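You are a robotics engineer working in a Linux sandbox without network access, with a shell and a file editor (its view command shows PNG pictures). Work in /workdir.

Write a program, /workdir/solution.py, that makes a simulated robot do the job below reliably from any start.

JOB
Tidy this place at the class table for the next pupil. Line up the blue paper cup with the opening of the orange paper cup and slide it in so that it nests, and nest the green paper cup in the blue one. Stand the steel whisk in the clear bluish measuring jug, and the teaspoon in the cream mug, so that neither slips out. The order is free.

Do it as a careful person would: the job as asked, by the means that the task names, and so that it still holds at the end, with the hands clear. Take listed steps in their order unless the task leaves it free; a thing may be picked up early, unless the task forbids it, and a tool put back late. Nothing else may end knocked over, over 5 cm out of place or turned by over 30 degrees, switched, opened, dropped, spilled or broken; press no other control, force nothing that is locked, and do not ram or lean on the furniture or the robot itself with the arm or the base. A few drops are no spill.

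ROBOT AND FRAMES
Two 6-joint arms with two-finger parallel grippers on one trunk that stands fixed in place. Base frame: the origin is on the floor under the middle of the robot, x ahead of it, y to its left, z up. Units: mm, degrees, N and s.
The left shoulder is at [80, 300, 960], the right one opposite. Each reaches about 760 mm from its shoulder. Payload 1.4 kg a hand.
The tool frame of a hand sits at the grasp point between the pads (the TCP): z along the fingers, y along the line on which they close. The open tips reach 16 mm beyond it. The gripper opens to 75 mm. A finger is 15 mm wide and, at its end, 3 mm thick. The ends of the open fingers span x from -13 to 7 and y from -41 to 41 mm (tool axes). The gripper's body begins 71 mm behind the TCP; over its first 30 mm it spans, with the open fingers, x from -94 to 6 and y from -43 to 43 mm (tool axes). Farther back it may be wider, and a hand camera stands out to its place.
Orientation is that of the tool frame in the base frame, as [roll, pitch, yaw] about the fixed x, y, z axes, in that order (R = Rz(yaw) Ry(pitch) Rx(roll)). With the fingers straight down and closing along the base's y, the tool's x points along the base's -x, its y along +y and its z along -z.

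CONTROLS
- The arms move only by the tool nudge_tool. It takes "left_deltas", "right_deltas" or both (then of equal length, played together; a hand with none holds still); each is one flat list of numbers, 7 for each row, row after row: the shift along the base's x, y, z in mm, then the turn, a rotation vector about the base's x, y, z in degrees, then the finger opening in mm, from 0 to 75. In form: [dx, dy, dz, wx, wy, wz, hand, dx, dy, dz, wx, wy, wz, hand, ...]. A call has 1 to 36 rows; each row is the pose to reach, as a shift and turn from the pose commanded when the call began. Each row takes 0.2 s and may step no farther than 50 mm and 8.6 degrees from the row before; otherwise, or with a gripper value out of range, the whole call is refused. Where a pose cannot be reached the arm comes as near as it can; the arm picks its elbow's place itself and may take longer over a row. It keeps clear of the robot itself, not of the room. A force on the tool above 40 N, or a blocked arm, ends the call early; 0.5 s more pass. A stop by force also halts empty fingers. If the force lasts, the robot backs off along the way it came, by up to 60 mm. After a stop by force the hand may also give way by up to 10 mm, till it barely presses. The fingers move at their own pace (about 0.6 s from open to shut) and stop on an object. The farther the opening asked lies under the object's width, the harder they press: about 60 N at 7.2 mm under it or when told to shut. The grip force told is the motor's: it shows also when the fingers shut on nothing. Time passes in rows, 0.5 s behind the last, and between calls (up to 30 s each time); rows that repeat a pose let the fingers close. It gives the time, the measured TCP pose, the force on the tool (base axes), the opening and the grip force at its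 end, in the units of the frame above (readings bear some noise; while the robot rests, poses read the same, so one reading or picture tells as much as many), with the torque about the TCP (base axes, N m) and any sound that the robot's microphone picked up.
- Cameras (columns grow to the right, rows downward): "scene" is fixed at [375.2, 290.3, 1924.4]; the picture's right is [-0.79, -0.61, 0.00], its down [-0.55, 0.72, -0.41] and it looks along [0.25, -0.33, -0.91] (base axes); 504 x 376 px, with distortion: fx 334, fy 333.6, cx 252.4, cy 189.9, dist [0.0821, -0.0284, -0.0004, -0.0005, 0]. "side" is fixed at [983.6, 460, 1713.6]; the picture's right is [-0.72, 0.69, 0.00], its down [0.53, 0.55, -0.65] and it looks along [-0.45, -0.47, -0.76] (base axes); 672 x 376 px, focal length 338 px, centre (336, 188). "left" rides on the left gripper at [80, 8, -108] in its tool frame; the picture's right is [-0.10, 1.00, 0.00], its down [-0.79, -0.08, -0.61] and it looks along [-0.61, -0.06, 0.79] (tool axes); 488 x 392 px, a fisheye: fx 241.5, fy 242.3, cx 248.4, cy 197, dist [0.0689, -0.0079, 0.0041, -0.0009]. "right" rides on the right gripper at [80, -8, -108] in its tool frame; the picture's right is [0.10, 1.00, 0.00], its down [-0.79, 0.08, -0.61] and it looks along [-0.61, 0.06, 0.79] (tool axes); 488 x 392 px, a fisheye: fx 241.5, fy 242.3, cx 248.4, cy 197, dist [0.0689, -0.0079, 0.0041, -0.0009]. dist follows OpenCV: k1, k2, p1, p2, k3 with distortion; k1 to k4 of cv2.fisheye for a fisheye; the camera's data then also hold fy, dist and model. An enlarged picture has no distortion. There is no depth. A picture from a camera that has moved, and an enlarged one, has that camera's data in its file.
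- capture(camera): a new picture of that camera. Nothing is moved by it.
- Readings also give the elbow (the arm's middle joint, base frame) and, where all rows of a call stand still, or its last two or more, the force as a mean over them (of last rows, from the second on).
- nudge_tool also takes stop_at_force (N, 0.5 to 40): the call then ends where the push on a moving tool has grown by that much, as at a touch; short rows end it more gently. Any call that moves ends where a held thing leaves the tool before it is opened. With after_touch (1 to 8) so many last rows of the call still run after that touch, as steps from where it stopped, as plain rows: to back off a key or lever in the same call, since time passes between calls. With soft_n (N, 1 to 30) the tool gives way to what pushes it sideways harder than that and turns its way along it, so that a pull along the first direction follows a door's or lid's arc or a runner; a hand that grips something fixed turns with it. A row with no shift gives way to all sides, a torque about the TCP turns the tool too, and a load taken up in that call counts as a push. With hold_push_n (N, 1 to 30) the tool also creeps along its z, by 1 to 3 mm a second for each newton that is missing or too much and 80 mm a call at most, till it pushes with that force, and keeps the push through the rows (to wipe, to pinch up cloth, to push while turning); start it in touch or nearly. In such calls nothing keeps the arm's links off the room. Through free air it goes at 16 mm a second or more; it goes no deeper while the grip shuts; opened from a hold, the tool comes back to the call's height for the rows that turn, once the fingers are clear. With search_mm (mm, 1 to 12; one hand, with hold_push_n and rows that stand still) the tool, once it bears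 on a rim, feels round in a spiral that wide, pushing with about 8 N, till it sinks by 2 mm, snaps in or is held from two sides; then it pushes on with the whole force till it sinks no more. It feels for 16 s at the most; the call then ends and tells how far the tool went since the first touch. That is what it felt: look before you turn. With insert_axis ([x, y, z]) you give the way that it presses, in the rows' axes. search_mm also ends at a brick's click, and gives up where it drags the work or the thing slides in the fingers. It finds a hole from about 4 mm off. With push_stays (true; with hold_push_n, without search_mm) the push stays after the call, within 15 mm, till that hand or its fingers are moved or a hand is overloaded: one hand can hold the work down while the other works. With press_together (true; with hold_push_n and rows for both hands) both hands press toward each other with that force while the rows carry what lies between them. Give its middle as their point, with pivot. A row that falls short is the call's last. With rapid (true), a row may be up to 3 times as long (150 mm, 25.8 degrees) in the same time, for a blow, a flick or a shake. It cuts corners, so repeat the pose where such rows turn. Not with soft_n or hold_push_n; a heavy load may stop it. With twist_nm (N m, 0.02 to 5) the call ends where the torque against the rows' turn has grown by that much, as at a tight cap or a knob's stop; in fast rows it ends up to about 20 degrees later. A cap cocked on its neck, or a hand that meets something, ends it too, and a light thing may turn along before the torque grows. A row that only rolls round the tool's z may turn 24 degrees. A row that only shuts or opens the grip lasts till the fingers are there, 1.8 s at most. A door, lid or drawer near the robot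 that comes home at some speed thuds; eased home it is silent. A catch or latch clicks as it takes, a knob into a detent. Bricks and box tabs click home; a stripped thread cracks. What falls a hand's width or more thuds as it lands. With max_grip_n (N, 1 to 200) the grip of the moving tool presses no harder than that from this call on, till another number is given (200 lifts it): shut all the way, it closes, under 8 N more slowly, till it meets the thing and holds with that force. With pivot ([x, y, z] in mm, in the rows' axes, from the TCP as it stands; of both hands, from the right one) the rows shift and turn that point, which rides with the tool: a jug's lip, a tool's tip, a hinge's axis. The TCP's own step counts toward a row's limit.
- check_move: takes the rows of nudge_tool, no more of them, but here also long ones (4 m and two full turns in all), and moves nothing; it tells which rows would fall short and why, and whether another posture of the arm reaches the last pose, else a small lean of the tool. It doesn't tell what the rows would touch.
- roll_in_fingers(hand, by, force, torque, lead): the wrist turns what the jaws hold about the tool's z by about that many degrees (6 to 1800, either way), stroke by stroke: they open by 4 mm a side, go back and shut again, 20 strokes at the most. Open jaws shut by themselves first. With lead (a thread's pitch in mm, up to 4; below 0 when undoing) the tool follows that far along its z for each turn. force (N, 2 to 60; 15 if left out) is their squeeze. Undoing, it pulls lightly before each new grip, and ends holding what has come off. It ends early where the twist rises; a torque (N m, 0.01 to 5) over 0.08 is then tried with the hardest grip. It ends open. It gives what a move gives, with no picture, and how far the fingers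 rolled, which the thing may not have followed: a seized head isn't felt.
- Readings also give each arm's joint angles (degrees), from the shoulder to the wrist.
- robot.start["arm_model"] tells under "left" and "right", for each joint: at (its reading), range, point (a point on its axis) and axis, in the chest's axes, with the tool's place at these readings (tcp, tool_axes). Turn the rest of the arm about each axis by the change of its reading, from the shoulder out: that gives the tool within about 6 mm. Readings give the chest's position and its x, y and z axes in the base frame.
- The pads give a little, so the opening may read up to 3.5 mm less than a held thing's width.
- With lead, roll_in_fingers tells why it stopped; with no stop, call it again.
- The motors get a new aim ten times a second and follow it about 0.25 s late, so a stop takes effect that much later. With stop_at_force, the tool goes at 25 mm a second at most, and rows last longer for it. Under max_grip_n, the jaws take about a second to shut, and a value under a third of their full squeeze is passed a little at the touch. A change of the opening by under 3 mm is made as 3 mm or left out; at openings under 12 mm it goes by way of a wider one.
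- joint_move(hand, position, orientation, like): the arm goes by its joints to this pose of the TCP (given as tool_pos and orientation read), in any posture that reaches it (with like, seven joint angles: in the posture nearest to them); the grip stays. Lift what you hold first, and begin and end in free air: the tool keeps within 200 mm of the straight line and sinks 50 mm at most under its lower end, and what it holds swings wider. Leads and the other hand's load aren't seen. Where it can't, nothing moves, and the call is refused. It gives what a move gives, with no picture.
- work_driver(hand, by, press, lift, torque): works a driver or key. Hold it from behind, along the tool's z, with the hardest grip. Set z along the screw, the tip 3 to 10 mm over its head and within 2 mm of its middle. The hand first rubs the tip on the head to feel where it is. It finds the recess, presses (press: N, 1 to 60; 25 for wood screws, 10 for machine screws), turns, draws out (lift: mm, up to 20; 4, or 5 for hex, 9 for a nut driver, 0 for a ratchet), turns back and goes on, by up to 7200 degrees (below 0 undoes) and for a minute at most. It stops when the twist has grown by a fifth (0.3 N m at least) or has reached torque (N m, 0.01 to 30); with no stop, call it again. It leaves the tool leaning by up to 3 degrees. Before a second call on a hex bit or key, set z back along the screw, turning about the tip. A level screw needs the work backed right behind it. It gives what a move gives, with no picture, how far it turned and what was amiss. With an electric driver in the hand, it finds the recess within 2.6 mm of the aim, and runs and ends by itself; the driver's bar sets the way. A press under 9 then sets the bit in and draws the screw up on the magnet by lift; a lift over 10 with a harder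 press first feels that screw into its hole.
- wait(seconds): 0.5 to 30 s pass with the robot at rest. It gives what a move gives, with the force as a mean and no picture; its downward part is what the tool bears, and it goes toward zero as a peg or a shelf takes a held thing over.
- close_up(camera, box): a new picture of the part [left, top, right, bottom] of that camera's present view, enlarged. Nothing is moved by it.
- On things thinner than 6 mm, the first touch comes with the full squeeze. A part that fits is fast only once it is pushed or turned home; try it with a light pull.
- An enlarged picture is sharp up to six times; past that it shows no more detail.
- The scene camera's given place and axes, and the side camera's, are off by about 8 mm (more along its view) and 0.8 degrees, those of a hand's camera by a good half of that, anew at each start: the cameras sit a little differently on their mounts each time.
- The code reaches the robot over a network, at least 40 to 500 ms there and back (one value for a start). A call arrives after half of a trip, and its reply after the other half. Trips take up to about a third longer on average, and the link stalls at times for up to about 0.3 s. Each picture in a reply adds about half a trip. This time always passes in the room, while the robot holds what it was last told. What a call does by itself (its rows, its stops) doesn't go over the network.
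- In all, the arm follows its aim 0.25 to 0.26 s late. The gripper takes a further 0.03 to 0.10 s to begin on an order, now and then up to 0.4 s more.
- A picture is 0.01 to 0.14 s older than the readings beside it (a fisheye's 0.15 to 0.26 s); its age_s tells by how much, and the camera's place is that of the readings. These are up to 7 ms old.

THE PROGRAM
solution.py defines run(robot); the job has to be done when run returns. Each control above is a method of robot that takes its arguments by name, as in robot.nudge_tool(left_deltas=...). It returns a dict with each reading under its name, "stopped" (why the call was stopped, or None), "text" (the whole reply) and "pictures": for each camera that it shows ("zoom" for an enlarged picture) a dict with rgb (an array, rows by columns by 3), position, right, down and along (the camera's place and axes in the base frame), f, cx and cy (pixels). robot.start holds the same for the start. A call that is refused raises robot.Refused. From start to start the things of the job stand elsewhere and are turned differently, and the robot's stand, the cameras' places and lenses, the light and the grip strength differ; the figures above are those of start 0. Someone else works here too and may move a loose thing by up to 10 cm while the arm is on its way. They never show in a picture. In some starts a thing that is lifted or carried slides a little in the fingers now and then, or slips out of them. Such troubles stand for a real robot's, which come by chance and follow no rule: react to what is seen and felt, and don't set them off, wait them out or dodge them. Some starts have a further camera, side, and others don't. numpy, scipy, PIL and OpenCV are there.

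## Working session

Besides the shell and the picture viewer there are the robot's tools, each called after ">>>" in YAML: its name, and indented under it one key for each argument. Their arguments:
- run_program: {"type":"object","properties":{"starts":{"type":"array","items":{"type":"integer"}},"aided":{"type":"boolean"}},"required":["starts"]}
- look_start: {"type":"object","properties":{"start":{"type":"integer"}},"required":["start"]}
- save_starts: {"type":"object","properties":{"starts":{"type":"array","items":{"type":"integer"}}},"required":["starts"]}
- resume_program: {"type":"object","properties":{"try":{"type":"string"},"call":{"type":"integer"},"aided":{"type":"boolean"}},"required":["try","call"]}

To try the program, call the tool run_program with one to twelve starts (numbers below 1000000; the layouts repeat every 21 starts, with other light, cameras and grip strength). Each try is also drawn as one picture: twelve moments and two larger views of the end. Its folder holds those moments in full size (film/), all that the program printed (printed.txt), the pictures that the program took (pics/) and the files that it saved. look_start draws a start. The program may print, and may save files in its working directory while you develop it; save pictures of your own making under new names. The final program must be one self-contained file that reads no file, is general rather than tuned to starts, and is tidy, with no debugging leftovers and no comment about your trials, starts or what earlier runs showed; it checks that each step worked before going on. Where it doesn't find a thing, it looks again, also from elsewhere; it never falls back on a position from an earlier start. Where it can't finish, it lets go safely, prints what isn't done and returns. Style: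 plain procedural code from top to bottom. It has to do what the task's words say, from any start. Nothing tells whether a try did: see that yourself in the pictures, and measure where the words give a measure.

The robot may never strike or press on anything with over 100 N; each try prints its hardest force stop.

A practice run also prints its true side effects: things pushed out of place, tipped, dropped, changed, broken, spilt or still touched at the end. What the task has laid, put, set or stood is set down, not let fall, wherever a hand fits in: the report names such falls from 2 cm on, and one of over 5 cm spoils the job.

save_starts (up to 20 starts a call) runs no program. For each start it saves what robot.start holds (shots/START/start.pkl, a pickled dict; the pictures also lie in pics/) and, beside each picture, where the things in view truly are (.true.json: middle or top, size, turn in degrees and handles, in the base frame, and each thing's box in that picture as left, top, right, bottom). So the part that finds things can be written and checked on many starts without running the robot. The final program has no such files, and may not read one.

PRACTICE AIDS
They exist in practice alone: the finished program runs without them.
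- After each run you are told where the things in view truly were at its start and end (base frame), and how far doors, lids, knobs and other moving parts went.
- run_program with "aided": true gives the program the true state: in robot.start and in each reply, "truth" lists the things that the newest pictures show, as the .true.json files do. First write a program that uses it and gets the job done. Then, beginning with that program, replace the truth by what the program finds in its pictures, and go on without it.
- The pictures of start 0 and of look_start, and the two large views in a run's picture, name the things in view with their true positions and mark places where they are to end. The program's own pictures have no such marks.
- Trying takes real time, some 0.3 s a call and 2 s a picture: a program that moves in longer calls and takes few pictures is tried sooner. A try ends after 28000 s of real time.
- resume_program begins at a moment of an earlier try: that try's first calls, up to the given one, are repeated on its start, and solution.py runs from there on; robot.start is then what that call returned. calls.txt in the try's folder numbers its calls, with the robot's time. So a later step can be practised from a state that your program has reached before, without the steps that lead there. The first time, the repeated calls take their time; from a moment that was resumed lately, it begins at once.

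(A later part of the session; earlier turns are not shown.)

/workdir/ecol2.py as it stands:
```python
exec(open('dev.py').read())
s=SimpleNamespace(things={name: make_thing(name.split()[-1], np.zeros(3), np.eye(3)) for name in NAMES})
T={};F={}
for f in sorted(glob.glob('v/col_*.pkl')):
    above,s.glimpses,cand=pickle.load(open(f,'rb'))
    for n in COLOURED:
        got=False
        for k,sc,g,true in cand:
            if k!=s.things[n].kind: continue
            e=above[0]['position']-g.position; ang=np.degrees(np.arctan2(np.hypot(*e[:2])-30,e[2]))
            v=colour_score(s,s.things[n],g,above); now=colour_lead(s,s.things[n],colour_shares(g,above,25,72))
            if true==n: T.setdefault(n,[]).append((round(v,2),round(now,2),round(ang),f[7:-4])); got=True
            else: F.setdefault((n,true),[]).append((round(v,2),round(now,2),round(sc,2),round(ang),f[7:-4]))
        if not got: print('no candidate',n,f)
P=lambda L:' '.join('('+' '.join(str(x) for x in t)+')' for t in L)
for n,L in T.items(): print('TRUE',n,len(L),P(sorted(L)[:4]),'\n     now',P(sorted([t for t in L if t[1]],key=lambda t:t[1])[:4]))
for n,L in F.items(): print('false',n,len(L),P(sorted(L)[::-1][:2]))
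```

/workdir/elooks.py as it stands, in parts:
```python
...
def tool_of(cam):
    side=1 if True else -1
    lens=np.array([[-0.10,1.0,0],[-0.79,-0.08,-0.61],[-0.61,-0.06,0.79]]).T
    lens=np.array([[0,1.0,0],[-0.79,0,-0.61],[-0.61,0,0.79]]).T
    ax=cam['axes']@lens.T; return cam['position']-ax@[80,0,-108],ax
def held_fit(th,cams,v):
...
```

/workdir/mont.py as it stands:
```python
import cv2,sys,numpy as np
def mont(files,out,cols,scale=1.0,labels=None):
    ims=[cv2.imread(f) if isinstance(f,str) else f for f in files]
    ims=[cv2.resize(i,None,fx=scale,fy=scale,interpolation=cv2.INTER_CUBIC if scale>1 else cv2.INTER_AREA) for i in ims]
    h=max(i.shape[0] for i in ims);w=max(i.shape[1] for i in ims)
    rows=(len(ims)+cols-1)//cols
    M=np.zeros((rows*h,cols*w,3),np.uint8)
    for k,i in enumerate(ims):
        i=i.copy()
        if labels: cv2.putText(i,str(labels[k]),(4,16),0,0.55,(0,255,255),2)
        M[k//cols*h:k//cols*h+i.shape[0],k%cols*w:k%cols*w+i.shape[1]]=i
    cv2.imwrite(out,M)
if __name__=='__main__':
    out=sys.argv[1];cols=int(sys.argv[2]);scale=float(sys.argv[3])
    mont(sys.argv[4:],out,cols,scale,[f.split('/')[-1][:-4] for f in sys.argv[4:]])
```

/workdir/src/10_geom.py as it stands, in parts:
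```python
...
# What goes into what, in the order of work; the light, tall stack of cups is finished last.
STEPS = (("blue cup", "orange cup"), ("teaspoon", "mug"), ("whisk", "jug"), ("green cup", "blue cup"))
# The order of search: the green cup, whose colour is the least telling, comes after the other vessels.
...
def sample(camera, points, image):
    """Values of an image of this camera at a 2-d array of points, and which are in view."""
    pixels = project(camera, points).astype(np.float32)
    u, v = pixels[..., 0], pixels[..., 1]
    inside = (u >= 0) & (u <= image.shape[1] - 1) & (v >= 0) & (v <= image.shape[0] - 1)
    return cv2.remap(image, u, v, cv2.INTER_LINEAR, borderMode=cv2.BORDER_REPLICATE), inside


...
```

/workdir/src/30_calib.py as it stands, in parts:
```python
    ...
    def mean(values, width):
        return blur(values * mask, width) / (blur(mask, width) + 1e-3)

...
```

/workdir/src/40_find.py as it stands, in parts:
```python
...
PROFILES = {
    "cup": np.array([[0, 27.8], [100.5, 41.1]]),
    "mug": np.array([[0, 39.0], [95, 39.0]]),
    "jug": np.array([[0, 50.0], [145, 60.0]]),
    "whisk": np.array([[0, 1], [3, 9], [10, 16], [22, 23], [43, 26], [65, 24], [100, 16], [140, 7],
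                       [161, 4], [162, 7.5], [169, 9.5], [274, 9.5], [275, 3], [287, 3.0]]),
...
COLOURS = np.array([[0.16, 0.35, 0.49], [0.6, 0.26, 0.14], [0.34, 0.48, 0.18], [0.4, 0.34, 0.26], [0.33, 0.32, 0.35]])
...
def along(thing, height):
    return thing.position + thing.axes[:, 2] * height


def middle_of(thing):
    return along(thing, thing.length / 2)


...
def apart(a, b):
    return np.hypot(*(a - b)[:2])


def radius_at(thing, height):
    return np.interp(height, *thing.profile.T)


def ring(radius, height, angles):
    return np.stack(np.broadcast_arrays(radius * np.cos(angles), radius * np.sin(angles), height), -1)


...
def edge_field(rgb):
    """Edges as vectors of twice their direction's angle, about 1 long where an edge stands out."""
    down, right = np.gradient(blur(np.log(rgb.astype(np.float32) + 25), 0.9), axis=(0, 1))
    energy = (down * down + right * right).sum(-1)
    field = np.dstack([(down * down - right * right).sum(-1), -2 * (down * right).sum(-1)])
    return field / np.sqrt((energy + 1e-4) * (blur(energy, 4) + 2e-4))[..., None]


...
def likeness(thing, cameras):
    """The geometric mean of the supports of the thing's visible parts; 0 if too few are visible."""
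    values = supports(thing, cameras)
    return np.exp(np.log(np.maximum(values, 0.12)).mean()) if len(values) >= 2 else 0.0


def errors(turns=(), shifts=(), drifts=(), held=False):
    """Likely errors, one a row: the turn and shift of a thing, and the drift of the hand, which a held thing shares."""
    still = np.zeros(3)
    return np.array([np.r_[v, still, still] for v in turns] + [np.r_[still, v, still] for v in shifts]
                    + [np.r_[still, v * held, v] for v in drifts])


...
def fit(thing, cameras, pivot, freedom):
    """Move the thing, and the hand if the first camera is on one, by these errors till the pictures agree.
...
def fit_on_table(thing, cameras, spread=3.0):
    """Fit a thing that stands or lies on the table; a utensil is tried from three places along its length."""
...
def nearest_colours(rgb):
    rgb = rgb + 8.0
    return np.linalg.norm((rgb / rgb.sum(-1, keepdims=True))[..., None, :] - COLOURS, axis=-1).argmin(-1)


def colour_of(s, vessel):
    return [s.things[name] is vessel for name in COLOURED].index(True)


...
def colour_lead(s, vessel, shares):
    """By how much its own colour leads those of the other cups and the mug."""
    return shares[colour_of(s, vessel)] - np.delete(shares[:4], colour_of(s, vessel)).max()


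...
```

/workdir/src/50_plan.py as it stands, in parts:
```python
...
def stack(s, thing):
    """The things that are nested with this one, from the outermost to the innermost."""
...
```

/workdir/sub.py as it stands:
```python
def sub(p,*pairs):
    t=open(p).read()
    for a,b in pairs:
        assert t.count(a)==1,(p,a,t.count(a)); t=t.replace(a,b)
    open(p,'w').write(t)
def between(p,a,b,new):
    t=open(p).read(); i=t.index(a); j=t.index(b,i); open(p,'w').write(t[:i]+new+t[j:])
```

```bash
cd /workdir && export OMP_NUM_THREADS=1 && tail -c 600 /tmp/bash_jobs.1000/921fe6681e7a/stdout; cat > eseat.py <<'EOF'
from elooks import *
log=show=lambda *a: None
def strip(s,cup,camera):
    eye=(camera["position"]-cup.position)@cup.axes
    height,angle=np.meshgrid(np.arange(58,90,0.25),np.arctan2(eye[1],eye[0])+np.linspace(-0.4,0.4,15))
    rgb,inside=sample(camera,ring(radius_at(cup,height),height,angle)@cup.axes.T+cup.position,camera["rgb"])
    own=(nearest_colours(rgb)==colour_of(s,cup)).mean(0)>0.5
    return own.sum()*0.25+(eye[2]-67)/(np.hypot(*eye[:2])-41)*4.4+20.2, inside.mean()
for f in sorted(glob.glob('v/seat/*.pkl')):
    for run,c,n,cams,truth in pickle.load(open(f,'rb')):
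        things=copy.deepcopy(cams[0]['things']); s=SimpleNamespace(things=things)
        for t in things.values(): t.profile=PROFILES[t.kind]; t.length=t.profile[-1,0]
        cup=things[n]; v=cup.bound_for
        T=sorted([t for t in truth if apart(np.array(t['centre']),cup.position)<40],key=lambda t:t['centre'][2])
        k=1+(n=='green cup')
        if len(T)<k+1: print(run,n,'no truth',len(T)); continue
        al=abs((T[k]['yaw']-T[k-1]['yaw']+18)%36-18); off=T[k]['centre'][2]-T[k-1]['centre'][2]
        cs=[dict(x,things=things,edges=edge_field(x['rgb'])) for x in cams]; cs[0]['arm']=SimpleNamespace(drift=np.zeros(3))
        z0=middle_of(cup)[2]-middle_of(v)[2]; a,ins=strip(s,cup,cs[0])
        cup.seen=True; d=(middle_of(cup)-middle_of(v))*[1,1,0]
        for m in stack(s,v): m.position=m.position+d
        fit_on_table(v,cs); L=likeness(v,cs)
        fit(cup,cs,middle_of(cup),errors(np.eye(3)[:2]*3,np.diag([8,8,4])))
        print(f"{n[:2]} al{al:02.0f} {off:.0f} | fit {z0:.1f} both {middle_of(cup)[2]-middle_of(v)[2]:.1f} L{L:.2f} strip {a:.1f} in{ins:.1f} {run}")
EOF
python eseat.py | sort
```

```text
ns['_wrap'](robot))
    except Exception as e:
        print('ended:',repr(e)); tb=e.__traceback__
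        while tb: frames.append((tb.tb_frame.f_code.co_name,tb.tb_frame.f_locals)); tb=tb.tb_next
    os.chdir('/workdir')
    return ns,dict(frames)
if __name__=='__main__': replay(*sys.argv[1:])
021_start12 2 021_start16 2 021_start23 0 021_start24 2 021_start36 7 021_start40 1 024_start12 2 024_start16 2 024_start23 2 024_start40 2 041_start107 2 041_start123 2 041_start209 2 038_start122 2 041_start212 2 041_start234 2 038_start124 2 038_start125 2 038_start123 2 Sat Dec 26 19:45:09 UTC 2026
bl al00 33 | fit 35.1 both 33.7 L1.16 strip 34.3 in1.0 041_start107
bl al00 34 | fit 35.5 both 34.7 L1.32 strip 35.1 in1.0 021_start12
bl al06 33 | fit 31.9 both 31.8 L1.27 strip 36.8 in1.0 038_start124
bl al08 33 | fit 31.5 both 31.1 L1.30 strip 36.9 in1.0 021_start40
bl al09 33 | fit 32.9 both 32.1 L1.29 strip 36.6 in1.0 038_start122
bl al09 34 | fit 32.7 both 32.2 L1.24 strip 38.4 in1.0 041_start123
bl al09 34 | fit 32.9 both 33.1 L1.38 strip 37.2 in1.0 024_start16
bl al09 34 | fit 33.9 both 34.8 L1.30 strip 38.6 in1.0 024_start40
bl al10 34 | fit 35.2 both 33.3 L1.29 strip 36.0 in1.0 024_start23
bl al12 35 | fit 35.0 both 34.3 L1.32 strip 40.7 in0.8 041_start212
bl al13 36 | fit 33.9 both 34.1 L1.22 strip 41.1 in1.0 038_start123
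bl al13 36 | fit 34.9 both 35.6 L1.41 strip 40.2 in1.0 021_start16
bl al15 36 | fit 34.8 both 35.5 L1.29 strip 40.1 in1.0 041_start234
bl al15 37 | fit 35.4 both 36.3 L1.31 strip 40.5 in1.0 024_start12
bl al15 37 | fit 35.4 both 36.8 L1.15 strip 39.8 in1.0 021_start24
bl al17 37 | fit 34.8 both 34.9 L1.19 strip 36.7 in1.0 021_start36
bl al17 37 | fit 35.7 both 35.5 L1.32 strip 41.2 in1.0 038_start125
bl al17 37 | fit 35.9 both 35.1 L1.36 strip 41.2 in1.0 041_start209
gr al00 33 | fit 21.1 both 18.7 L0.90 strip 29.4 in1.0 021_start36
gr al00 33 | fit 32.8 both 31.1 L0.79 strip 21.2 in1.0 021_start36
gr al00 33 | fit 33.6 both 35.1 L1.14 strip 33.7 in1.0 021_start36
gr al00 33 | fit 33.9 both 33.3 L1.01 strip 28.9 in1.0 021_start36
gr al00 33 | fit 34.0 both 35.4 L0.98 strip 32.1 in1.0 021_start36
gr al00 34 | fit 30.9 both 32.1 L1.17 strip 36.3 in1.0 038_start122
gr al00 34 | fit 37.6 both 34.0 L1.20 strip 36.0 in1.0 021_start36
gr al01 34 | fit 33.2 both 32.9 L1.11 strip 34.7 in1.0 041_start107
gr al02 34 | fit 35.9 both 33.3 L1.16 strip 36.5 in1.0 021_start12
gr al03 34 | fit 33.9 both 32.5 L1.17 strip 36.8 in0.9 038_start123
gr al03 34 | fit 35.0 both 33.7 L1.27 strip 39.0 in1.0 024_start16
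gr al04 33 | fit 34.1 both 32.9 L1.23 strip 36.3 in1.0 041_start123
gr al04 34 | fit 33.1 both 32.7 L1.25 strip 36.6 in1.0 038_start124
gr al06 34 | fit 34.4 both 33.9 L1.36 strip 44.9 in0.7 041_start234
gr al07 34 | fit 32.1 both 32.3 L1.24 strip 38.2 in1.0 041_start209
gr al09 34 | fit 34.5 both 32.7 L1.25 strip 36.0 in1.0 041_start212
gr al09 34 | fit 34.7 both 36.6 L1.27 strip 37.7 in1.0 021_start24
gr al10 35 | fit 35.3 both 35.0 L1.28 strip 39.7 in1.0 038_start125
gr al13 37 | fit 34.8 both 35.1 L1.17 strip 39.2 in1.0 024_start40
gr al13 37 | fit 41.9 both 36.6 L1.16 strip 38.1 in1.0 021_start16
gr al14 37 | fit 38.3 both 36.6 L1.10 strip 36.8 in1.0 024_start23
gr al17 37 | fit 36.4 both 36.7 L1.18 strip 42.0 in1.0 024_start12
```

```bash
cd /workdir && export OMP_NUM_THREADS=1 && cat > eseat2.py <<'EOF'
from elooks import *
from mont import mont
log=show=lambda *a: None
rows=[]; ims=[]
for f in sorted(glob.glob('v/seat/*.pkl')):
    for run,c,n,cams,truth in pickle.load(open(f,'rb')):
        things=cams[0]['things']; s=SimpleNamespace(things=things)
        for t in things.values(): t.profile=PROFILES[t.kind]; t.length=t.profile[-1,0]
        cup=things[n]; camera=cams[0]
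        T=sorted([t for t in truth if apart(np.array(t['centre']),cup.position)<40],key=lambda t:t['centre'][2])
        if n!='blue cup': continue
        al=abs((T[1]['yaw']-T[0]['yaw']+18)%36-18); off=T[1]['centre'][2]-T[0]['centre'][2]
        eye=(camera["position"]-cup.position)@cup.axes
        angle,height=np.meshgrid(np.arctan2(eye[1],eye[0])+np.linspace(-0.9,0.9,200),np.arange(110,35,-0.25))
        rgb,inside=sample(camera,ring(radius_at(cup,height),height,angle)@cup.axes.T+cup.position,camera["rgb"])
        rgb=np.ascontiguousarray(rgb*inside[...,None])
        own=(nearest_colours(rgb)==colour_of(s,cup))[:,60:140].mean(1)>0.5
        slope=(eye[2]-67)/(np.hypot(*eye[:2])-41)
        h=height[own,0]
        rows.append((al,f"al{al:02.0f} {off:.0f} strip {own.sum()/4:.1f} {h.min():.1f}-{h.max():.1f} slope {slope:.2f} dist {np.hypot(*eye[:2]):.0f} est {own.sum()/4-slope*4.4+20.2:.1f} {run}"))
        cv2.putText(rgb,f"{al:.0f} {off:.0f}",(5,15),0,0.5,(255,0,255),2)
        for z in (100.5,80.3,66.5): rgb[int((110-z)*4),::6]=(0,255,0)
        ims.append((al,rgb))
for _,r in sorted(rows): print(r)
I=[i for _,i in sorted(ims,key=first_of)]
cv2.imwrite('v/a.png',np.vstack([np.hstack(I[k:k+6]) for k in (0,6,12)])[...,::-1])
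EOF
python eseat2.py
```

```text
al00 33 strip 12.8 67.5-80.0 slope 0.30 dist 143 est 31.6 041_start107
al00 34 strip 12.2 66.2-78.2 slope 0.61 dist 158 est 29.8 021_start12
al06 33 strip 13.5 65.8-79.0 slope 0.71 dist 153 est 30.6 038_start124
al08 33 strip 13.2 67.2-80.2 slope 0.79 dist 148 est 30.0 021_start40
al09 33 strip 13.5 66.2-79.5 slope 0.67 dist 137 est 30.8 038_start122
al09 34 strip 13.8 66.0-79.5 slope 0.73 dist 143 est 30.7 024_start16
al09 34 strip 14.2 65.2-79.2 slope 0.89 dist 139 est 30.5 024_start40
al09 34 strip 14.5 65.5-79.8 slope 0.84 dist 140 est 31.0 041_start123
al10 34 strip 13.5 66.5-79.8 slope 0.52 dist 147 est 31.4 024_start23
al12 35 strip 13.2 66.8-79.8 slope 0.73 dist 160 est 30.2 041_start212
al13 36 strip 16.2 64.0-80.0 slope 0.85 dist 143 est 32.7 021_start16
al13 36 strip 17.0 63.0-79.8 slope 0.88 dist 144 est 33.3 038_start123
al15 36 strip 17.0 62.5-79.2 slope 0.61 dist 134 est 34.5 041_start234
al15 37 strip 16.8 64.0-80.5 slope 0.64 dist 138 est 34.1 021_start24
al15 37 strip 17.5 62.2-79.5 slope 0.64 dist 142 est 34.9 024_start12
al17 37 strip 15.8 64.8-80.2 slope 0.17 dist 154 est 35.2 021_start36
al17 37 strip 17.5 62.0-79.2 slope 0.79 dist 134 est 34.2 038_start125
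al17 37 strip 17.8 62.2-79.8 slope 0.74 dist 146 est 34.7 041_start209
```

View /workdir/v/a.png

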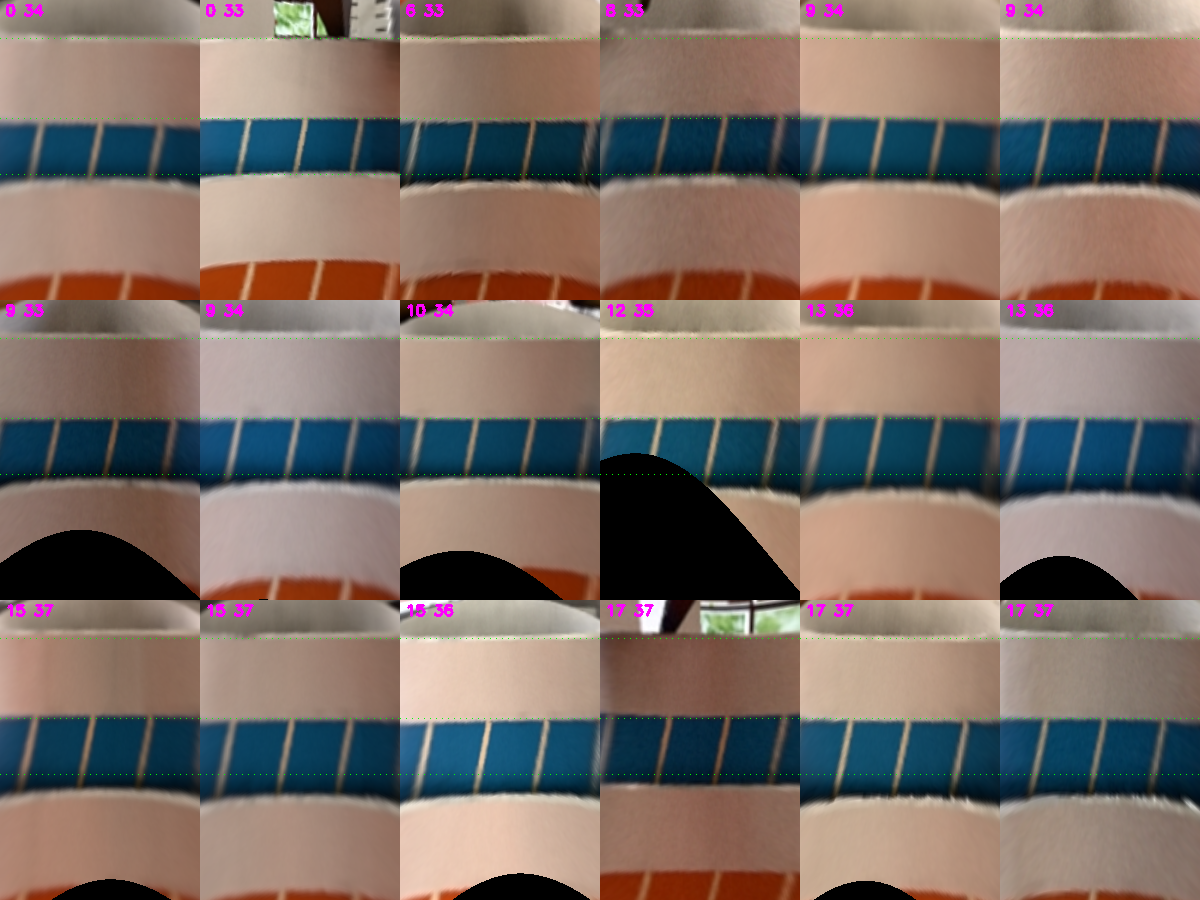

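```bash
cd /workdir && export OMP_NUM_THREADS=1 && cat > /tmp/e.py <<'EOF'
import sys; sys.path.insert(0,'/workdir')
from sub import *
between('src/40_find.py','def colour_shares(','def colour_lead(','''def wall_view(place, camera, heights):
    """The near wall of a vessel at this place, unrolled: its colours, which are in view, and how steeply it is seen."""
    eye = (camera["position"] - place.position) @ place.axes
    height, angle = np.meshgrid(heights, np.arctan2(eye[1], eye[0]) + np.linspace(-0.6, 0.6, 12))
    rgb, inside = sample(camera, ring(radius_at(place, height), height, angle) @ place.axes.T + place.position,
                         camera["rgb"])
    return rgb, inside, (eye[2] - heights[0]) / max(np.hypot(eye[0], eye[1]) - radius_at(place, heights[0]), 1)


def colour_shares(place, cameras, low, high):
    """The share of each colour on the wall of a vessel at this place, between two heights; it is hidden from above."""
    views = [wall_view(place, camera, np.linspace(low, high, 8)) for camera in cameras]
    seen = [rgb[inside & (rgb.max(-1) > 35) & (slope < 3.3)] for rgb, inside, slope in views]
    colours = nearest_colours(np.concatenate(seen))
    return np.bincount(colours, minlength=len(COLOURS)) / max(len(colours), 1)


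def strip_height(s, cup, camera):
    """How much of a nested cup's colour shows above the rim of the cup under it; 0 if that is out of view."""
    rgb, inside, slope = wall_view(cup, camera, np.arange(60, 84, 0.25))
    heights = (nearest_colours(rgb) == colour_of(s, cup))[inside.all(1)].sum(1) / 4
    return np.percentile(heights, 75) - 2.3 * slope if len(heights) else 0.0


''')
EOF
python /tmp/e.py; cat > eseat3.py <<'EOF'
from elooks import *
rows=[]
for f in sorted(glob.glob('v/seat/*.pkl')):
    for run,c,n,cams,truth in pickle.load(open(f,'rb')):
        things=cams[0]['things']; s=SimpleNamespace(things=things)
        for t in things.values(): t.profile=PROFILES[t.kind]; t.length=t.profile[-1,0]
        cup=things[n]; T=sorted([t for t in truth if apart(np.array(t['centre']),cup.position)<40],key=lambda t:t['centre'][2]); k=1+(n=='green cup')
        al=abs((T[k]['yaw']-T[k-1]['yaw']+18)%36-18); a=strip_height(s,cup,cams[0])
        cup.position,cup.axes=along(cup.bound_for,34),np.eye(3)
        rows.append((n[:2],round(al),f"{a:.1f}/{strip_height(s,cup,cams[0]):.1f}"))
for n in ('bl','gr'): print(n,' '.join(f"{r[1]}:{r[2]}" for r in sorted(rows) if r[0]==n))
EOF
python eseat3.py; python ecol2.py | cut -c1-170 | head -12
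```

```text
bl 0:10.8/10.5 0:12.0/11.7 6:12.0/12.0 8:11.7/12.0 9:12.1/12.0 9:12.2/12.3 9:12.5/12.3 9:12.7/12.2 10:12.5/12.4 12:14.1/14.1 13:14.5/14.4 13:15.5/15.5 15:15.2/15.6 15:16.0/15.5 15:16.0/15.7 17:15.5/15.3 17:15.6/15.8 17:16.0/15.7
gr 0:1.1/11.3 0:11.0/10.6 0:11.2/-0.7 0:11.8/12.1 0:12.4/12.6 0:12.8/13.9 0:8.8/9.1 1:12.3/11.3 2:10.4/10.5 3:11.4/11.0 3:12.9/10.1 4:11.7/12.1 4:12.7/12.4 6:0.0/12.3 7:13.4/13.6 9:12.8/6.1 9:14.1/14.6 10:13.8/14.3 13:13.7/3.2 13:15.0/14.8 14:14.8/14.1 17:16.3/15.6
TRUE blue cup 32 (0.48 0.0 11 21_start16) (0.52 0.0 11 24_start16) (0.55 0.0 12 17_start5) (0.56 0.0 12 06_start5) 
     now (0.59 0.45 18 06_start10) (0.58 0.58 26 21_start36) (0.65 0.65 18 06_start6) (0.69 0.69 30 38_start123)
TRUE orange cup 32 (0.57 0.57 24 38_start123) (0.62 0.0 5 20_start4) (0.63 0.0 16 21_start24) (0.66 0.0 7 06_start3) 
     now (0.57 0.57 24 38_start123) (0.74 0.74 22 06_start10) (0.88 0.88 19 17_start1) (0.92 0.92 19 06_start6)
TRUE green cup 32 (0.18 0.46 26 06_start10) (0.19 0.0 3 17_start5) (0.24 0.0 3 06_start5) (0.41 0.33 17 38_start122) 
     now (0.65 0.02 17 06_start19) (0.67 0.02 17 20_start19) (0.41 0.33 17 38_start122) (0.64 0.36 25 24_start40)
TRUE mug 34 (0.53 0.0 13 38_start122) (0.56 0.0 10 21_start23) (0.78 0.0 10 20_start12) (0.78 0.0 10 21_start12) 
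     now (0.96 0.96 17 38_start123) (1.0 1.0 24 06_start0) (1.0 1.0 25 06_start10) (1.0 1.0 19 06_start5)
false ('blue cup', 'green cup') 32 (-0.57 0.0 1.45 3 17_start5) (-0.59 0.0 1.44 3 06_start5)
false ('blue cup', 'orange cup') 32 (-0.73 0.0 1.53 5 20_start4) (-0.78 0.0 1.21 16 21_start24)
false ('blue cup', None) 57 (-0.16 0.0 0.53 16 20_start4) (-0.17 -0.07 0.29 23 20_start12)
false ('blue cup', 'mug') 32 (-0.77 0.0 0.83 10 21_start12) (-0.77 0.0 0.8 10 24_start12)
```

```bash
cd /workdir && ls src && wc -l src/*.py && cat mk.sh final.sh
```

```text
10_geom.py
20_arm.py
30_calib.py
40_find.py
50_plan.py
60_tasks.py
90_run.py
base0.py
cam0.py
devwrap.py
exp1.py
exp10.py
exp11.py
exp12.py
exp13.py
exp2.py
exp3.py
exp4.py
exp5.py
exp6.py
exp7.py
exp8.py
exp9.py
kin0.py
   172 src/10_geom.py
   204 src/20_arm.py
   254 src/30_calib.py
   388 src/40_find.py
   312 src/50_plan.py
   405 src/60_tasks.py
    55 src/90_run.py
    39 src/base0.py
    52 src/cam0.py
    75 src/devwrap.py
    26 src/exp1.py
    57 src/exp10.py
    59 src/exp11.py
    24 src/exp12.py
    20 src/exp13.py
    29 src/exp2.py
    10 src/exp3.py
    12 src/exp4.py
     9 src/exp5.py
    17 src/exp6.py
    22 src/exp7.py
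    21 src/exp8.py
    67 src/exp9.py
    51 src/kin0.py
  2380 total
#!/bin/bash
# mk.sh expfile : dev build
cd /workdir; cat src/[1-8]0_*.py $1 src/devwrap.py > solution.py
#!/bin/bash
cd /workdir; cat src/[1-9]0_*.py | grep -v '#DBG$' > solution.py
```

```bash
cd /workdir && cat src/60_tasks.py
```

```text
# ---------------------------------------------------------------- looking

# The likeness above which a thing counts as seen.
SURE = {"cup": 0.88, "mug": 0.8, "jug": 0.8, "whisk": 0.76, "teaspoon": 0.76}


def prepared(s, camera):
    """The picture with its edges, and with what may hide things in it."""
    robot = [balls for hand, arm in s.arms.items()
             for balls in robot_balls(arm, joints_now(s, arm), s.reading[hand + "_grip_width"])]
    margin = [0, 0, 0, 1 if "arm" in camera else 7]
    return dict(camera, edges=edge_field(camera["rgb"]), robot=np.vstack(robot) + margin, things=s.things)


def place_load(s, arm):
    """Note where the held thing is, as the hand stands now."""
    if arm.held:
        arm.held.thing.position, arm.held.thing.axes = compose(pose_now(s, arm), arm.held.pose)


def look(s, arm, *things):
    """The hand camera's picture, and a close overhead one of these things."""
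    own = true_camera(arm, hand_picture(s, arm))
    place_load(s, arm)
    scene = scene_camera(s, s.scene)
    pixels = project(scene, [along(thing, height) for thing in things for height in (0, thing.length)])
    low, high = pixels.min(0), pixels.max(0)
    size = np.array([4, 3]) * max(((high - low + 50) / [4, 3]).max(), scene["f"] / 10)
    return [prepared(s, own), prepared(s, scene_camera(s, zoom(s, (low + high) / 2, *size)))]


def topmost(group):
    return [thing for thing in group if thing.kind == group[0].kind][-1]


def located(s, thing, cameras, leeway=0.0):
    """Correct the place of a thing, with all that is nested with it; tells whether the pictures show it there."""
    group = stack(s, thing)
    top = topmost(group)
    before, eye = pose_of(top), cameras[0]["position"]
    fit_on_table(top, cameras)
    show(s, 'located', top, cameras, before) #DBG
    if likeness(top, cameras) < SURE[top.kind] - leeway:
        top.position, top.axes = before
        set_eye(cameras[0], eye)
        return False
    for other in group:
        other.position = other.position + (top.position - before[0]) * (other is not top)
    return True


def still_there(s, thing, cameras):
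    """Like located, for a look from close by; it grows milder while the surveys keep seeing the thing in its place."""
    there = located(s, thing, cameras, min(0.08 * thing.doubts, 0.24))
    thing.doubts += not there
    return there


def hidden(thing, cameras):
    return len(supports(thing, cameras)) < 4


def seen_nested(s, cup, cameras):
    """Whether the pictures show the cup, in its colour, nested in the one it was brought to; if so, note it there."""
    vessel, last = cup.bound_for, pose_of(cup)
    if not (cup.kind == "cup" and vessel and vessel.seen):
        return False
    cup.position, cup.axes = nested = along(vessel, FLOOR["cup"]), vessel.axes
    expected = middle_of(cup)
    fit(cup, cameras, expected, errors(np.eye(3)[:2] * 3, np.diag([8, 8, 4])))
    show(s, 'inside', cup, cameras, nested) #DBG
    shift, lead = middle_of(cup) - expected, colour_lead(s, cup, colour_shares(cup, cameras[:1], 69, 78))
    log(f'   colour {lead:.2f}') #DBG
    cup.seen = (np.hypot(*shift[:2]) < 30 and abs(shift[2]) < 14 and angle_between(cup.axes[:, 2], UP) < 12
                and likeness(cup, cameras) > SURE["cup"] and lead > 0.15)
    (cup.position, cup.axes), cup.inside = (nested, vessel) if cup.seen else (last, None)
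    for member in stack(s, cup) if cup.seen else ():
        member.position = member.position + shift * [1, 1, 0]
    return cup.seen


def opening_view(vessel, cameras):
    """A top view of the vessel's opening, in logarithms of brightness."""
    radius = int(RIMS[vessel.kind][-1]) + 5
    rgb, _ = mosaic(cameras, level_grid((-radius, radius + 1) * 2, vessel.length) + vessel.position)
    return np.log(blur(rgb, 0.8) + 25)


def filled(vessel, cameras):
    """Whether the vessel's opening shows something that it did not show while it was empty."""
    view = opening_view(vessel, cameras)
    view -= np.median(view - vessel.empty, (0, 1))
    change = np.maximum(view - cv2.dilate(vessel.empty, disc(1)), cv2.erode(vessel.empty, disc(1)) - view).max(-1)
    log('   filled', vessel.kind, ((change > 0.25) * disc(len(view) // 2)).sum()) #DBG
    return ((change > 0.25) * disc(len(view) // 2)).sum() > 50


def possible(s, guess, camera):
    """Whether a thing could be seen at this place: no other thing is there, or hides much of it."""
    others = [other for other in s.things.values() if other.seen]
    return (all(apart(middle_of(other), middle_of(guess)) > 45 for other in others)
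            and least_gap(others, placed(thing_balls(guess), pose_of(guess)), table=False) > -8
            and in_sight(guess, camera, outline(guess, camera["position"])[0]).mean() > 0.66)


def guesses(s, group, cameras):
    """The likeliest poses of a group's topmost thing; a single cup may also have fallen over."""
    top, options = topmost(group), []
    rise = FLOOR["cup"] * (len(group) - 1) * (top.kind == "cup")
    rivals = any(not s.things[name].seen and stack(s, s.things[name])[0] is not group[0] for name in COLOURED)
    for score, guess in candidates(s, cameras, top.kind, rise):
        if top.kind in ("cup", "mug"):
            lead = colour_score(s, group[0], make_thing(top.kind, *raised(pose_of(guess), -UP * rise)), cameras)
            score += -np.inf if rivals and lead < 0.1 else lead
        if score > -np.inf and possible(s, guess, cameras[0]):
            options.append((score + 0.3 * (apart(guess.position, top.position) < 130), guess))
    yield from [guess for _, guess in sorted(options, key=first_of, reverse=True)[:3]]
    if top.kind == "cup" and len(group) == 1 and "arm" not in cameras[0]:
        yield from [guess for guess in [fallen(s, top, cameras)] if possible(s, guess, cameras[0])]


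def find(s, thing, cameras):
    """Search the table for a thing, with all that is in it; tells whether it was found."""
    group = stack(s, thing)
    top, last = topmost(group), [pose_of(member) for member in group]
    start = top.position
    for guess in guesses(s, group, cameras):
        for member, (position, _) in zip(group, last):
            member.position, member.seen, member.doubts = position + guess.position - start, True, 0
        top.axes = guess.axes
        if located(s, thing, cameras):
            if thing.kind in HANDLE:
                thing.handle = find_handle(thing, cameras + s.glimpses)
            thing.bound_for = None
            return True
        for member, pose in zip(group, last):
            (member.position, member.axes), member.seen = pose, False
    return False


def survey(s):
    """Look over the table from above: what is still in its place, what is in its vessel, and where the rest is."""
    above = [prepared(s, scene_camera(s, tile)) for tile in photograph_table(s)]
    held = [arm.held.thing for arm in s.arms.values() if arm.held]
    things = [thing for thing in s.things.values() if not any(thing is load for load in held)]
    for thing in things:
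        if thing.seen and not thing.inside and not located(s, thing, above):
            for member in stack(s, thing):
                member.seen = False
    for thing in things:
        if thing.kind in PARTS and thing.bound_for and thing.bound_for.seen:
            thing.seen = filled(thing.bound_for, above)
            thing.inside = thing.bound_for if thing.seen else None
        if not thing.seen and not thing.inside:
            find(s, thing, above)
    for thing, vessel in ((s.things[name], s.things[target]) for name, target in STEPS):
        if thing.kind in PARTS and vessel.seen and not thing.bound_for:
            vessel.empty = opening_view(vessel, above)
    s.clutter = find_clutter(s, above)
    survey_report(s, above) #DBG


def viewpoint(arm, point, things):
    """A clear posture from which the hand camera sees the point from above and aside, or None."""
    toward = azimuth_of(point - arm.base)
    for rise, back in product((40, 90, 140, 200), (150, 200, 100)):
        q = joints_for(arm, (point + UP * rise - heading(toward) * back, aim(toward, 45 + rise / 8)))
        if joint_room(arm, q) > 5 and clearance(arm, q, things) > 30:
            return q
    return None


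def look_elsewhere(s, thing):
    """Search for a thing with the hand cameras: in the vessel it was brought to, then on the table."""
    vessel = thing.bound_for
    points = [along(vessel, vessel.length)] if vessel else []
    points += [np.array([s.table.front + ahead, y, TABLE + 130]) for y, ahead in product((250, 0, -250), (130, 330))]
    for point in points:
        arm = s.arms["left" if point[1] > -30 else "right"]
        q = viewpoint(arm, point, obstacles(s))
        for other in s.arms.values():
            if other is not arm:
                park(s, other)
        if q is not None and travel(s, arm, q):
            cameras = look(s, arm, vessel or thing)
            if seen_nested(s, thing, cameras) or find(s, thing, cameras[:1]):
                break
    for arm in s.arms.values():
        park(s, arm)


# ---------------------------------------------------------------- handling

GRIP_FORCE = {"cup": 15, "whisk": 45, "teaspoon": 35}
# After a missed grip of the teaspoon, the soft arm is sent this much lower, till the fingertips rest on the table.
PRESS = 8.0


def travel(s, arm, goal):
    """Go to a posture past all things; tells whether the arm got there."""
    if miss(s, arm, goal) > 120:
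        arm.drift = np.zeros(3)
    path = route(arm, joints_now(s, arm), goal, obstacles(s, arm.held and arm.held.thing))
    if path is None: log('  NO ROUTE') #DBG
    return path is not None and not any(follow(s, arm, [q], 28 if arm.held else 40) for q in path)


def move_to(s, arm, pose, pace):
    return follow(s, arm, [joints_for(arm, pose)], pace)


def park(s, arm):
    if miss(s, arm, parked(arm)) > 40 and not travel(s, arm, parked(arm)):
        raise_hand(s, arm)
    if arm.astray:
        renew_command(s, arm)


def still_holding(s, arm):
    """Whether the load is still between the fingers; if not, it has to be searched for."""
    if arm.held and s.reading[arm.hand + "_grip_width"] < 0.8:
        log("  LOST load", len(CALLS) - 1, s.reading["stopped"]) #DBG
        place_load(s, arm)
        arm.held.thing.seen, arm.held = False, None
    return arm.held is not None


def sits_well(s, arm):
    """Whether the load is still held as it was taken: a teaspoon can roll onto its flat faces."""
    return still_holding(s, arm) and (arm.held.thing.kind != "teaspoon" or s.reading[arm.hand + "_grip_width"] > 3.5)


def look_at_load(s, arm, *others, play=1.0):
    """Measure how the load sits in the fingers; gives the pictures."""
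    thing = arm.held.thing
    cameras = look(s, arm, thing, *others)
    expected = pose_of(thing) #DBG
    fit_in_hand(thing, cameras, pose_now(s, arm), play * (0.7 if thing.kind in PARTS else 1))
    show(s, 'held' + 'X' * (V['n'] > 1), thing, cameras, expected) #DBG
    arm.held = holding(thing, pose_now(s, arm))
    return cameras


def pick(s, thing, plan):
    """Approach, look, grasp and lift; tells whether the thing is in the hand."""
    arm = plan.arm
    arm.grip = plan.opening
    if not travel(s, arm, plan.postures[0]):
        return False
    for stage in (1, 2):
        before = pose_of(thing)
        if still_there(s, thing, look(s, arm, thing)):
            plan.poses = [compose(compose(pose_of(thing), inverse(before)), pose) for pose in plan.poses]
            stopped = reach(s, arm, joints_for(arm, plan.poses[stage]), 12, 3)
            status(s, arm, joints_for(arm, plan.poses[stage]), stopped) #DBG
            if not stopped:
                continue
        move_to(s, arm, plan.poses[0], 12)
        return False
    if thing.kind == "teaspoon" and thing.misses:
        move_to(s, arm, raised(plan.poses[-1], -UP * PRESS), 5)
        status(s, arm, joints_for(arm, plan.poses[2]), 'pressed') #DBG
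    set_grip(s, arm, 0, max_grip_n=GRIP_FORCE[thing.kind])
    status(s, arm, joints_for(arm, plan.poses[2]), 'closed') #DBG
    arm.held, plan.origin = holding(thing, pose_now(s, arm)), pose_of(thing)
    move_to(s, arm, raised(plan.poses[-1], UP * 28), 8)
    if still_holding(s, arm):
        look_at_load(s, arm, play=2)
    else:
        thing.misses += 1
    return still_holding(s, arm)


def let_go(s, arm, away):
    """Open the fingers where the hand is, and draw it back by this shift."""
    relax(s, arm)
    set_grip(s, arm, min(s.reading[arm.hand + "_grip_width"] + 20, 75))
    arm.held.thing.seen, arm.held = False, None
    pose = pose_now(s, arm)
    follow(s, arm, [joints_for(arm, raised(pose, away * share)) for share in (0.5, 1)], 10)


def put_down(s, plan):
    """Set the load on the table, with the hand at the grasp pose of this plan."""
    arm, thing = plan.arm, plan.arm.held.thing
    if travel(s, arm, plan.postures[-1]) and still_holding(s, arm):
        move_to(s, arm, raised(plan.poses[-1], -UP * 2), 8)
        status(s, arm, plan.postures[2], 'down') #DBG
        (thing.position, thing.axes), thing.bound_for = compose(plan.poses[-1], arm.held.pose), None
        let_go(s, arm, (plan.poses[1][0] - plan.poses[2][0]) * 1.5)


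def put_back(s, plan):
    """Set the load down where it was taken with this plan, or else on another free spot."""
    arm, thing = plan.arm, plan.arm.held.thing
    others = obstacles(s, thing)
    for there in [make_thing(thing.kind, *plan.origin)] + [there for _, there in resting_places(s, thing)]:
        if still_holding(s, arm) and least_gap(others, placed(thing_balls(there), pose_of(there)), table=False) > 10:
            taken = compose(plan.poses[-1], arm.held.pose) if thing.kind == "cup" else plan.origin
            down = moved_plan(plan, there, compose(pose_of(there), inverse(taken)), others)
            if down:
                put_down(s, down)


def lift_over(s, arm, height):
    """Raise the load till it hangs clear above this height, if the arm can."""
    thing = arm.held.thing
    for q in lifted(arm, joints_now(s, arm), obstacles(s, thing), 6):
        load = placed(thing_balls(thing), compose(pose_at(arm, q), arm.held.pose))
        if (load[:, 2] - load[:, 3]).min() > height + 10:
            follow(s, arm, [q], 28)
            return


def sees_vessel(s, arm, vessel):
    """Measure the load and the vessel under it, from farther back if it is hidden; tells whether it is there."""
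    cameras = look_at_load(s, arm, vessel)
    position, axes = pose_now(s, arm)
    back = joints_for(arm, (position - unit((position - arm.base) * [1, 1, 0]) * 90, axes))
    if (hidden(vessel, cameras) and joint_room(arm, back) > 3
            and clearance(arm, back, obstacles(s, arm.held.thing)) > 10 and travel(s, arm, back)):
        log('  BACKED OFF') #DBG
        cameras = look(s, arm, vessel)
    return still_there(s, vessel, cameras)


def lowered_in(s, arm, vessel):
    """Whether the pictures show the load's lower end well down inside the vessel."""
    cameras = look_at_load(s, arm, vessel)
    if not hidden(vessel, cameras) and not located(s, vessel, cameras, 0.25):
        return False
    place_load(s, arm)
    x, y, z = (arm.held.thing.position - vessel.position) @ vessel.axes
    log('   lowered', np.array([x, y, z])) #DBG
    return np.hypot(x, y) < radius_at(vessel, 0) - 5 and z < FLOOR[vessel.kind] + 45


def put_in(s, arm, vessel):
    """Carry the load over the vessel, line the two up, lower it in and let go; tells whether it was let go."""
    thing, near = arm.held.thing, None
    lift_over(s, arm, along(vessel, vessel.length)[2])
    for _ in range(2):
        way = sits_well(s, arm) and placing(s, arm, arm.held, vessel, near)
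        if not way: log('  NO WAY') #DBG
        if not (way and travel(s, arm, way[1][0]) and sits_well(s, arm)):
            return False
        if near is None and not sees_vessel(s, arm, vessel):
            return False
        near, postures, thing.bound_for = way[1][0], way[1], vessel
    log(f'   way {way[0]:.1f}') #DBG
    stopped = reach(s, arm, postures[0], 10, 4) or follow(s, arm, postures[1:], 10)
    status(s, arm, postures[-1], stopped) #DBG
    if stopped or not still_holding(s, arm) or not lowered_in(s, arm, vessel):
        follow(s, arm, postures[-2::-1], 10)
        return False
    if thing.kind == "cup":
        let_go(s, arm, UP * 35)
        seen_nested(s, thing, look(s, arm, thing, vessel))
    else:
        let_go(s, arm, -pose_now(s, arm)[1][:, 2] * 55)
        toward, (aside, lean) = azimuth_of(thing.axes[:, 2]), SLANT[thing.kind]
        thing.position = along(vessel, FLOOR[vessel.kind]) - heading(toward) * aside
        thing.axes = leaning(toward, lean + 7)
    return True


def step_aside(s, arm):
    """Swing the load outward over the table, so that the overhead camera sees the things."""
    things = obstacles(s, arm.held.thing)
    for swing in (35, 45, 55, 25):
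        goal = joints_now(s, arm) - [swing, 0, 0, 0, 0, 0]
        if still_holding(s, arm) and clearance(arm, goal, things) > 30 and travel(s, arm, goal):
            return


def attempt(s, thing, vessel):
    """One try at a step: put the thing in its vessel, or lay it out better for that; tells if there was a way."""
    known, shift = {}, None
    plan = choose_grasp(s, thing, vessel, thing, known)
    doubt = plan.cost + 2 * thing.setbacks if plan else 16
    if not plan or doubt > 3 and thing.kind != "cup":
        shift = choose_shift(s, thing, vessel, known, doubt - 0.5)
    log("PLAN", thing.kind, plan and f'{plan.cost:.1f} {plan.arm.hand}', shift and (f'{shift[0].cost:.1f} {shift[0].arm.hand}', shift[1].poses[-1][0])) #DBG
    plan = shift[0] if shift else plan
    if not plan:
        return False
    arm = plan.arm
    if pick(s, thing, plan):
        if shift:
            put_down(s, shift[1])
            thing.setbacks = 0
        elif not put_in(s, arm, vessel) and sits_well(s, arm):
            step_aside(s, arm)
            survey(s)
            if vessel.seen and still_holding(s, arm):
                put_in(s, arm, vessel)
    if still_holding(s, arm):
        put_back(s, plan)
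        thing.setbacks += 1
    if still_holding(s, arm):
        let_go(s, arm, UP * 35)
    park(s, arm)
    return True
```

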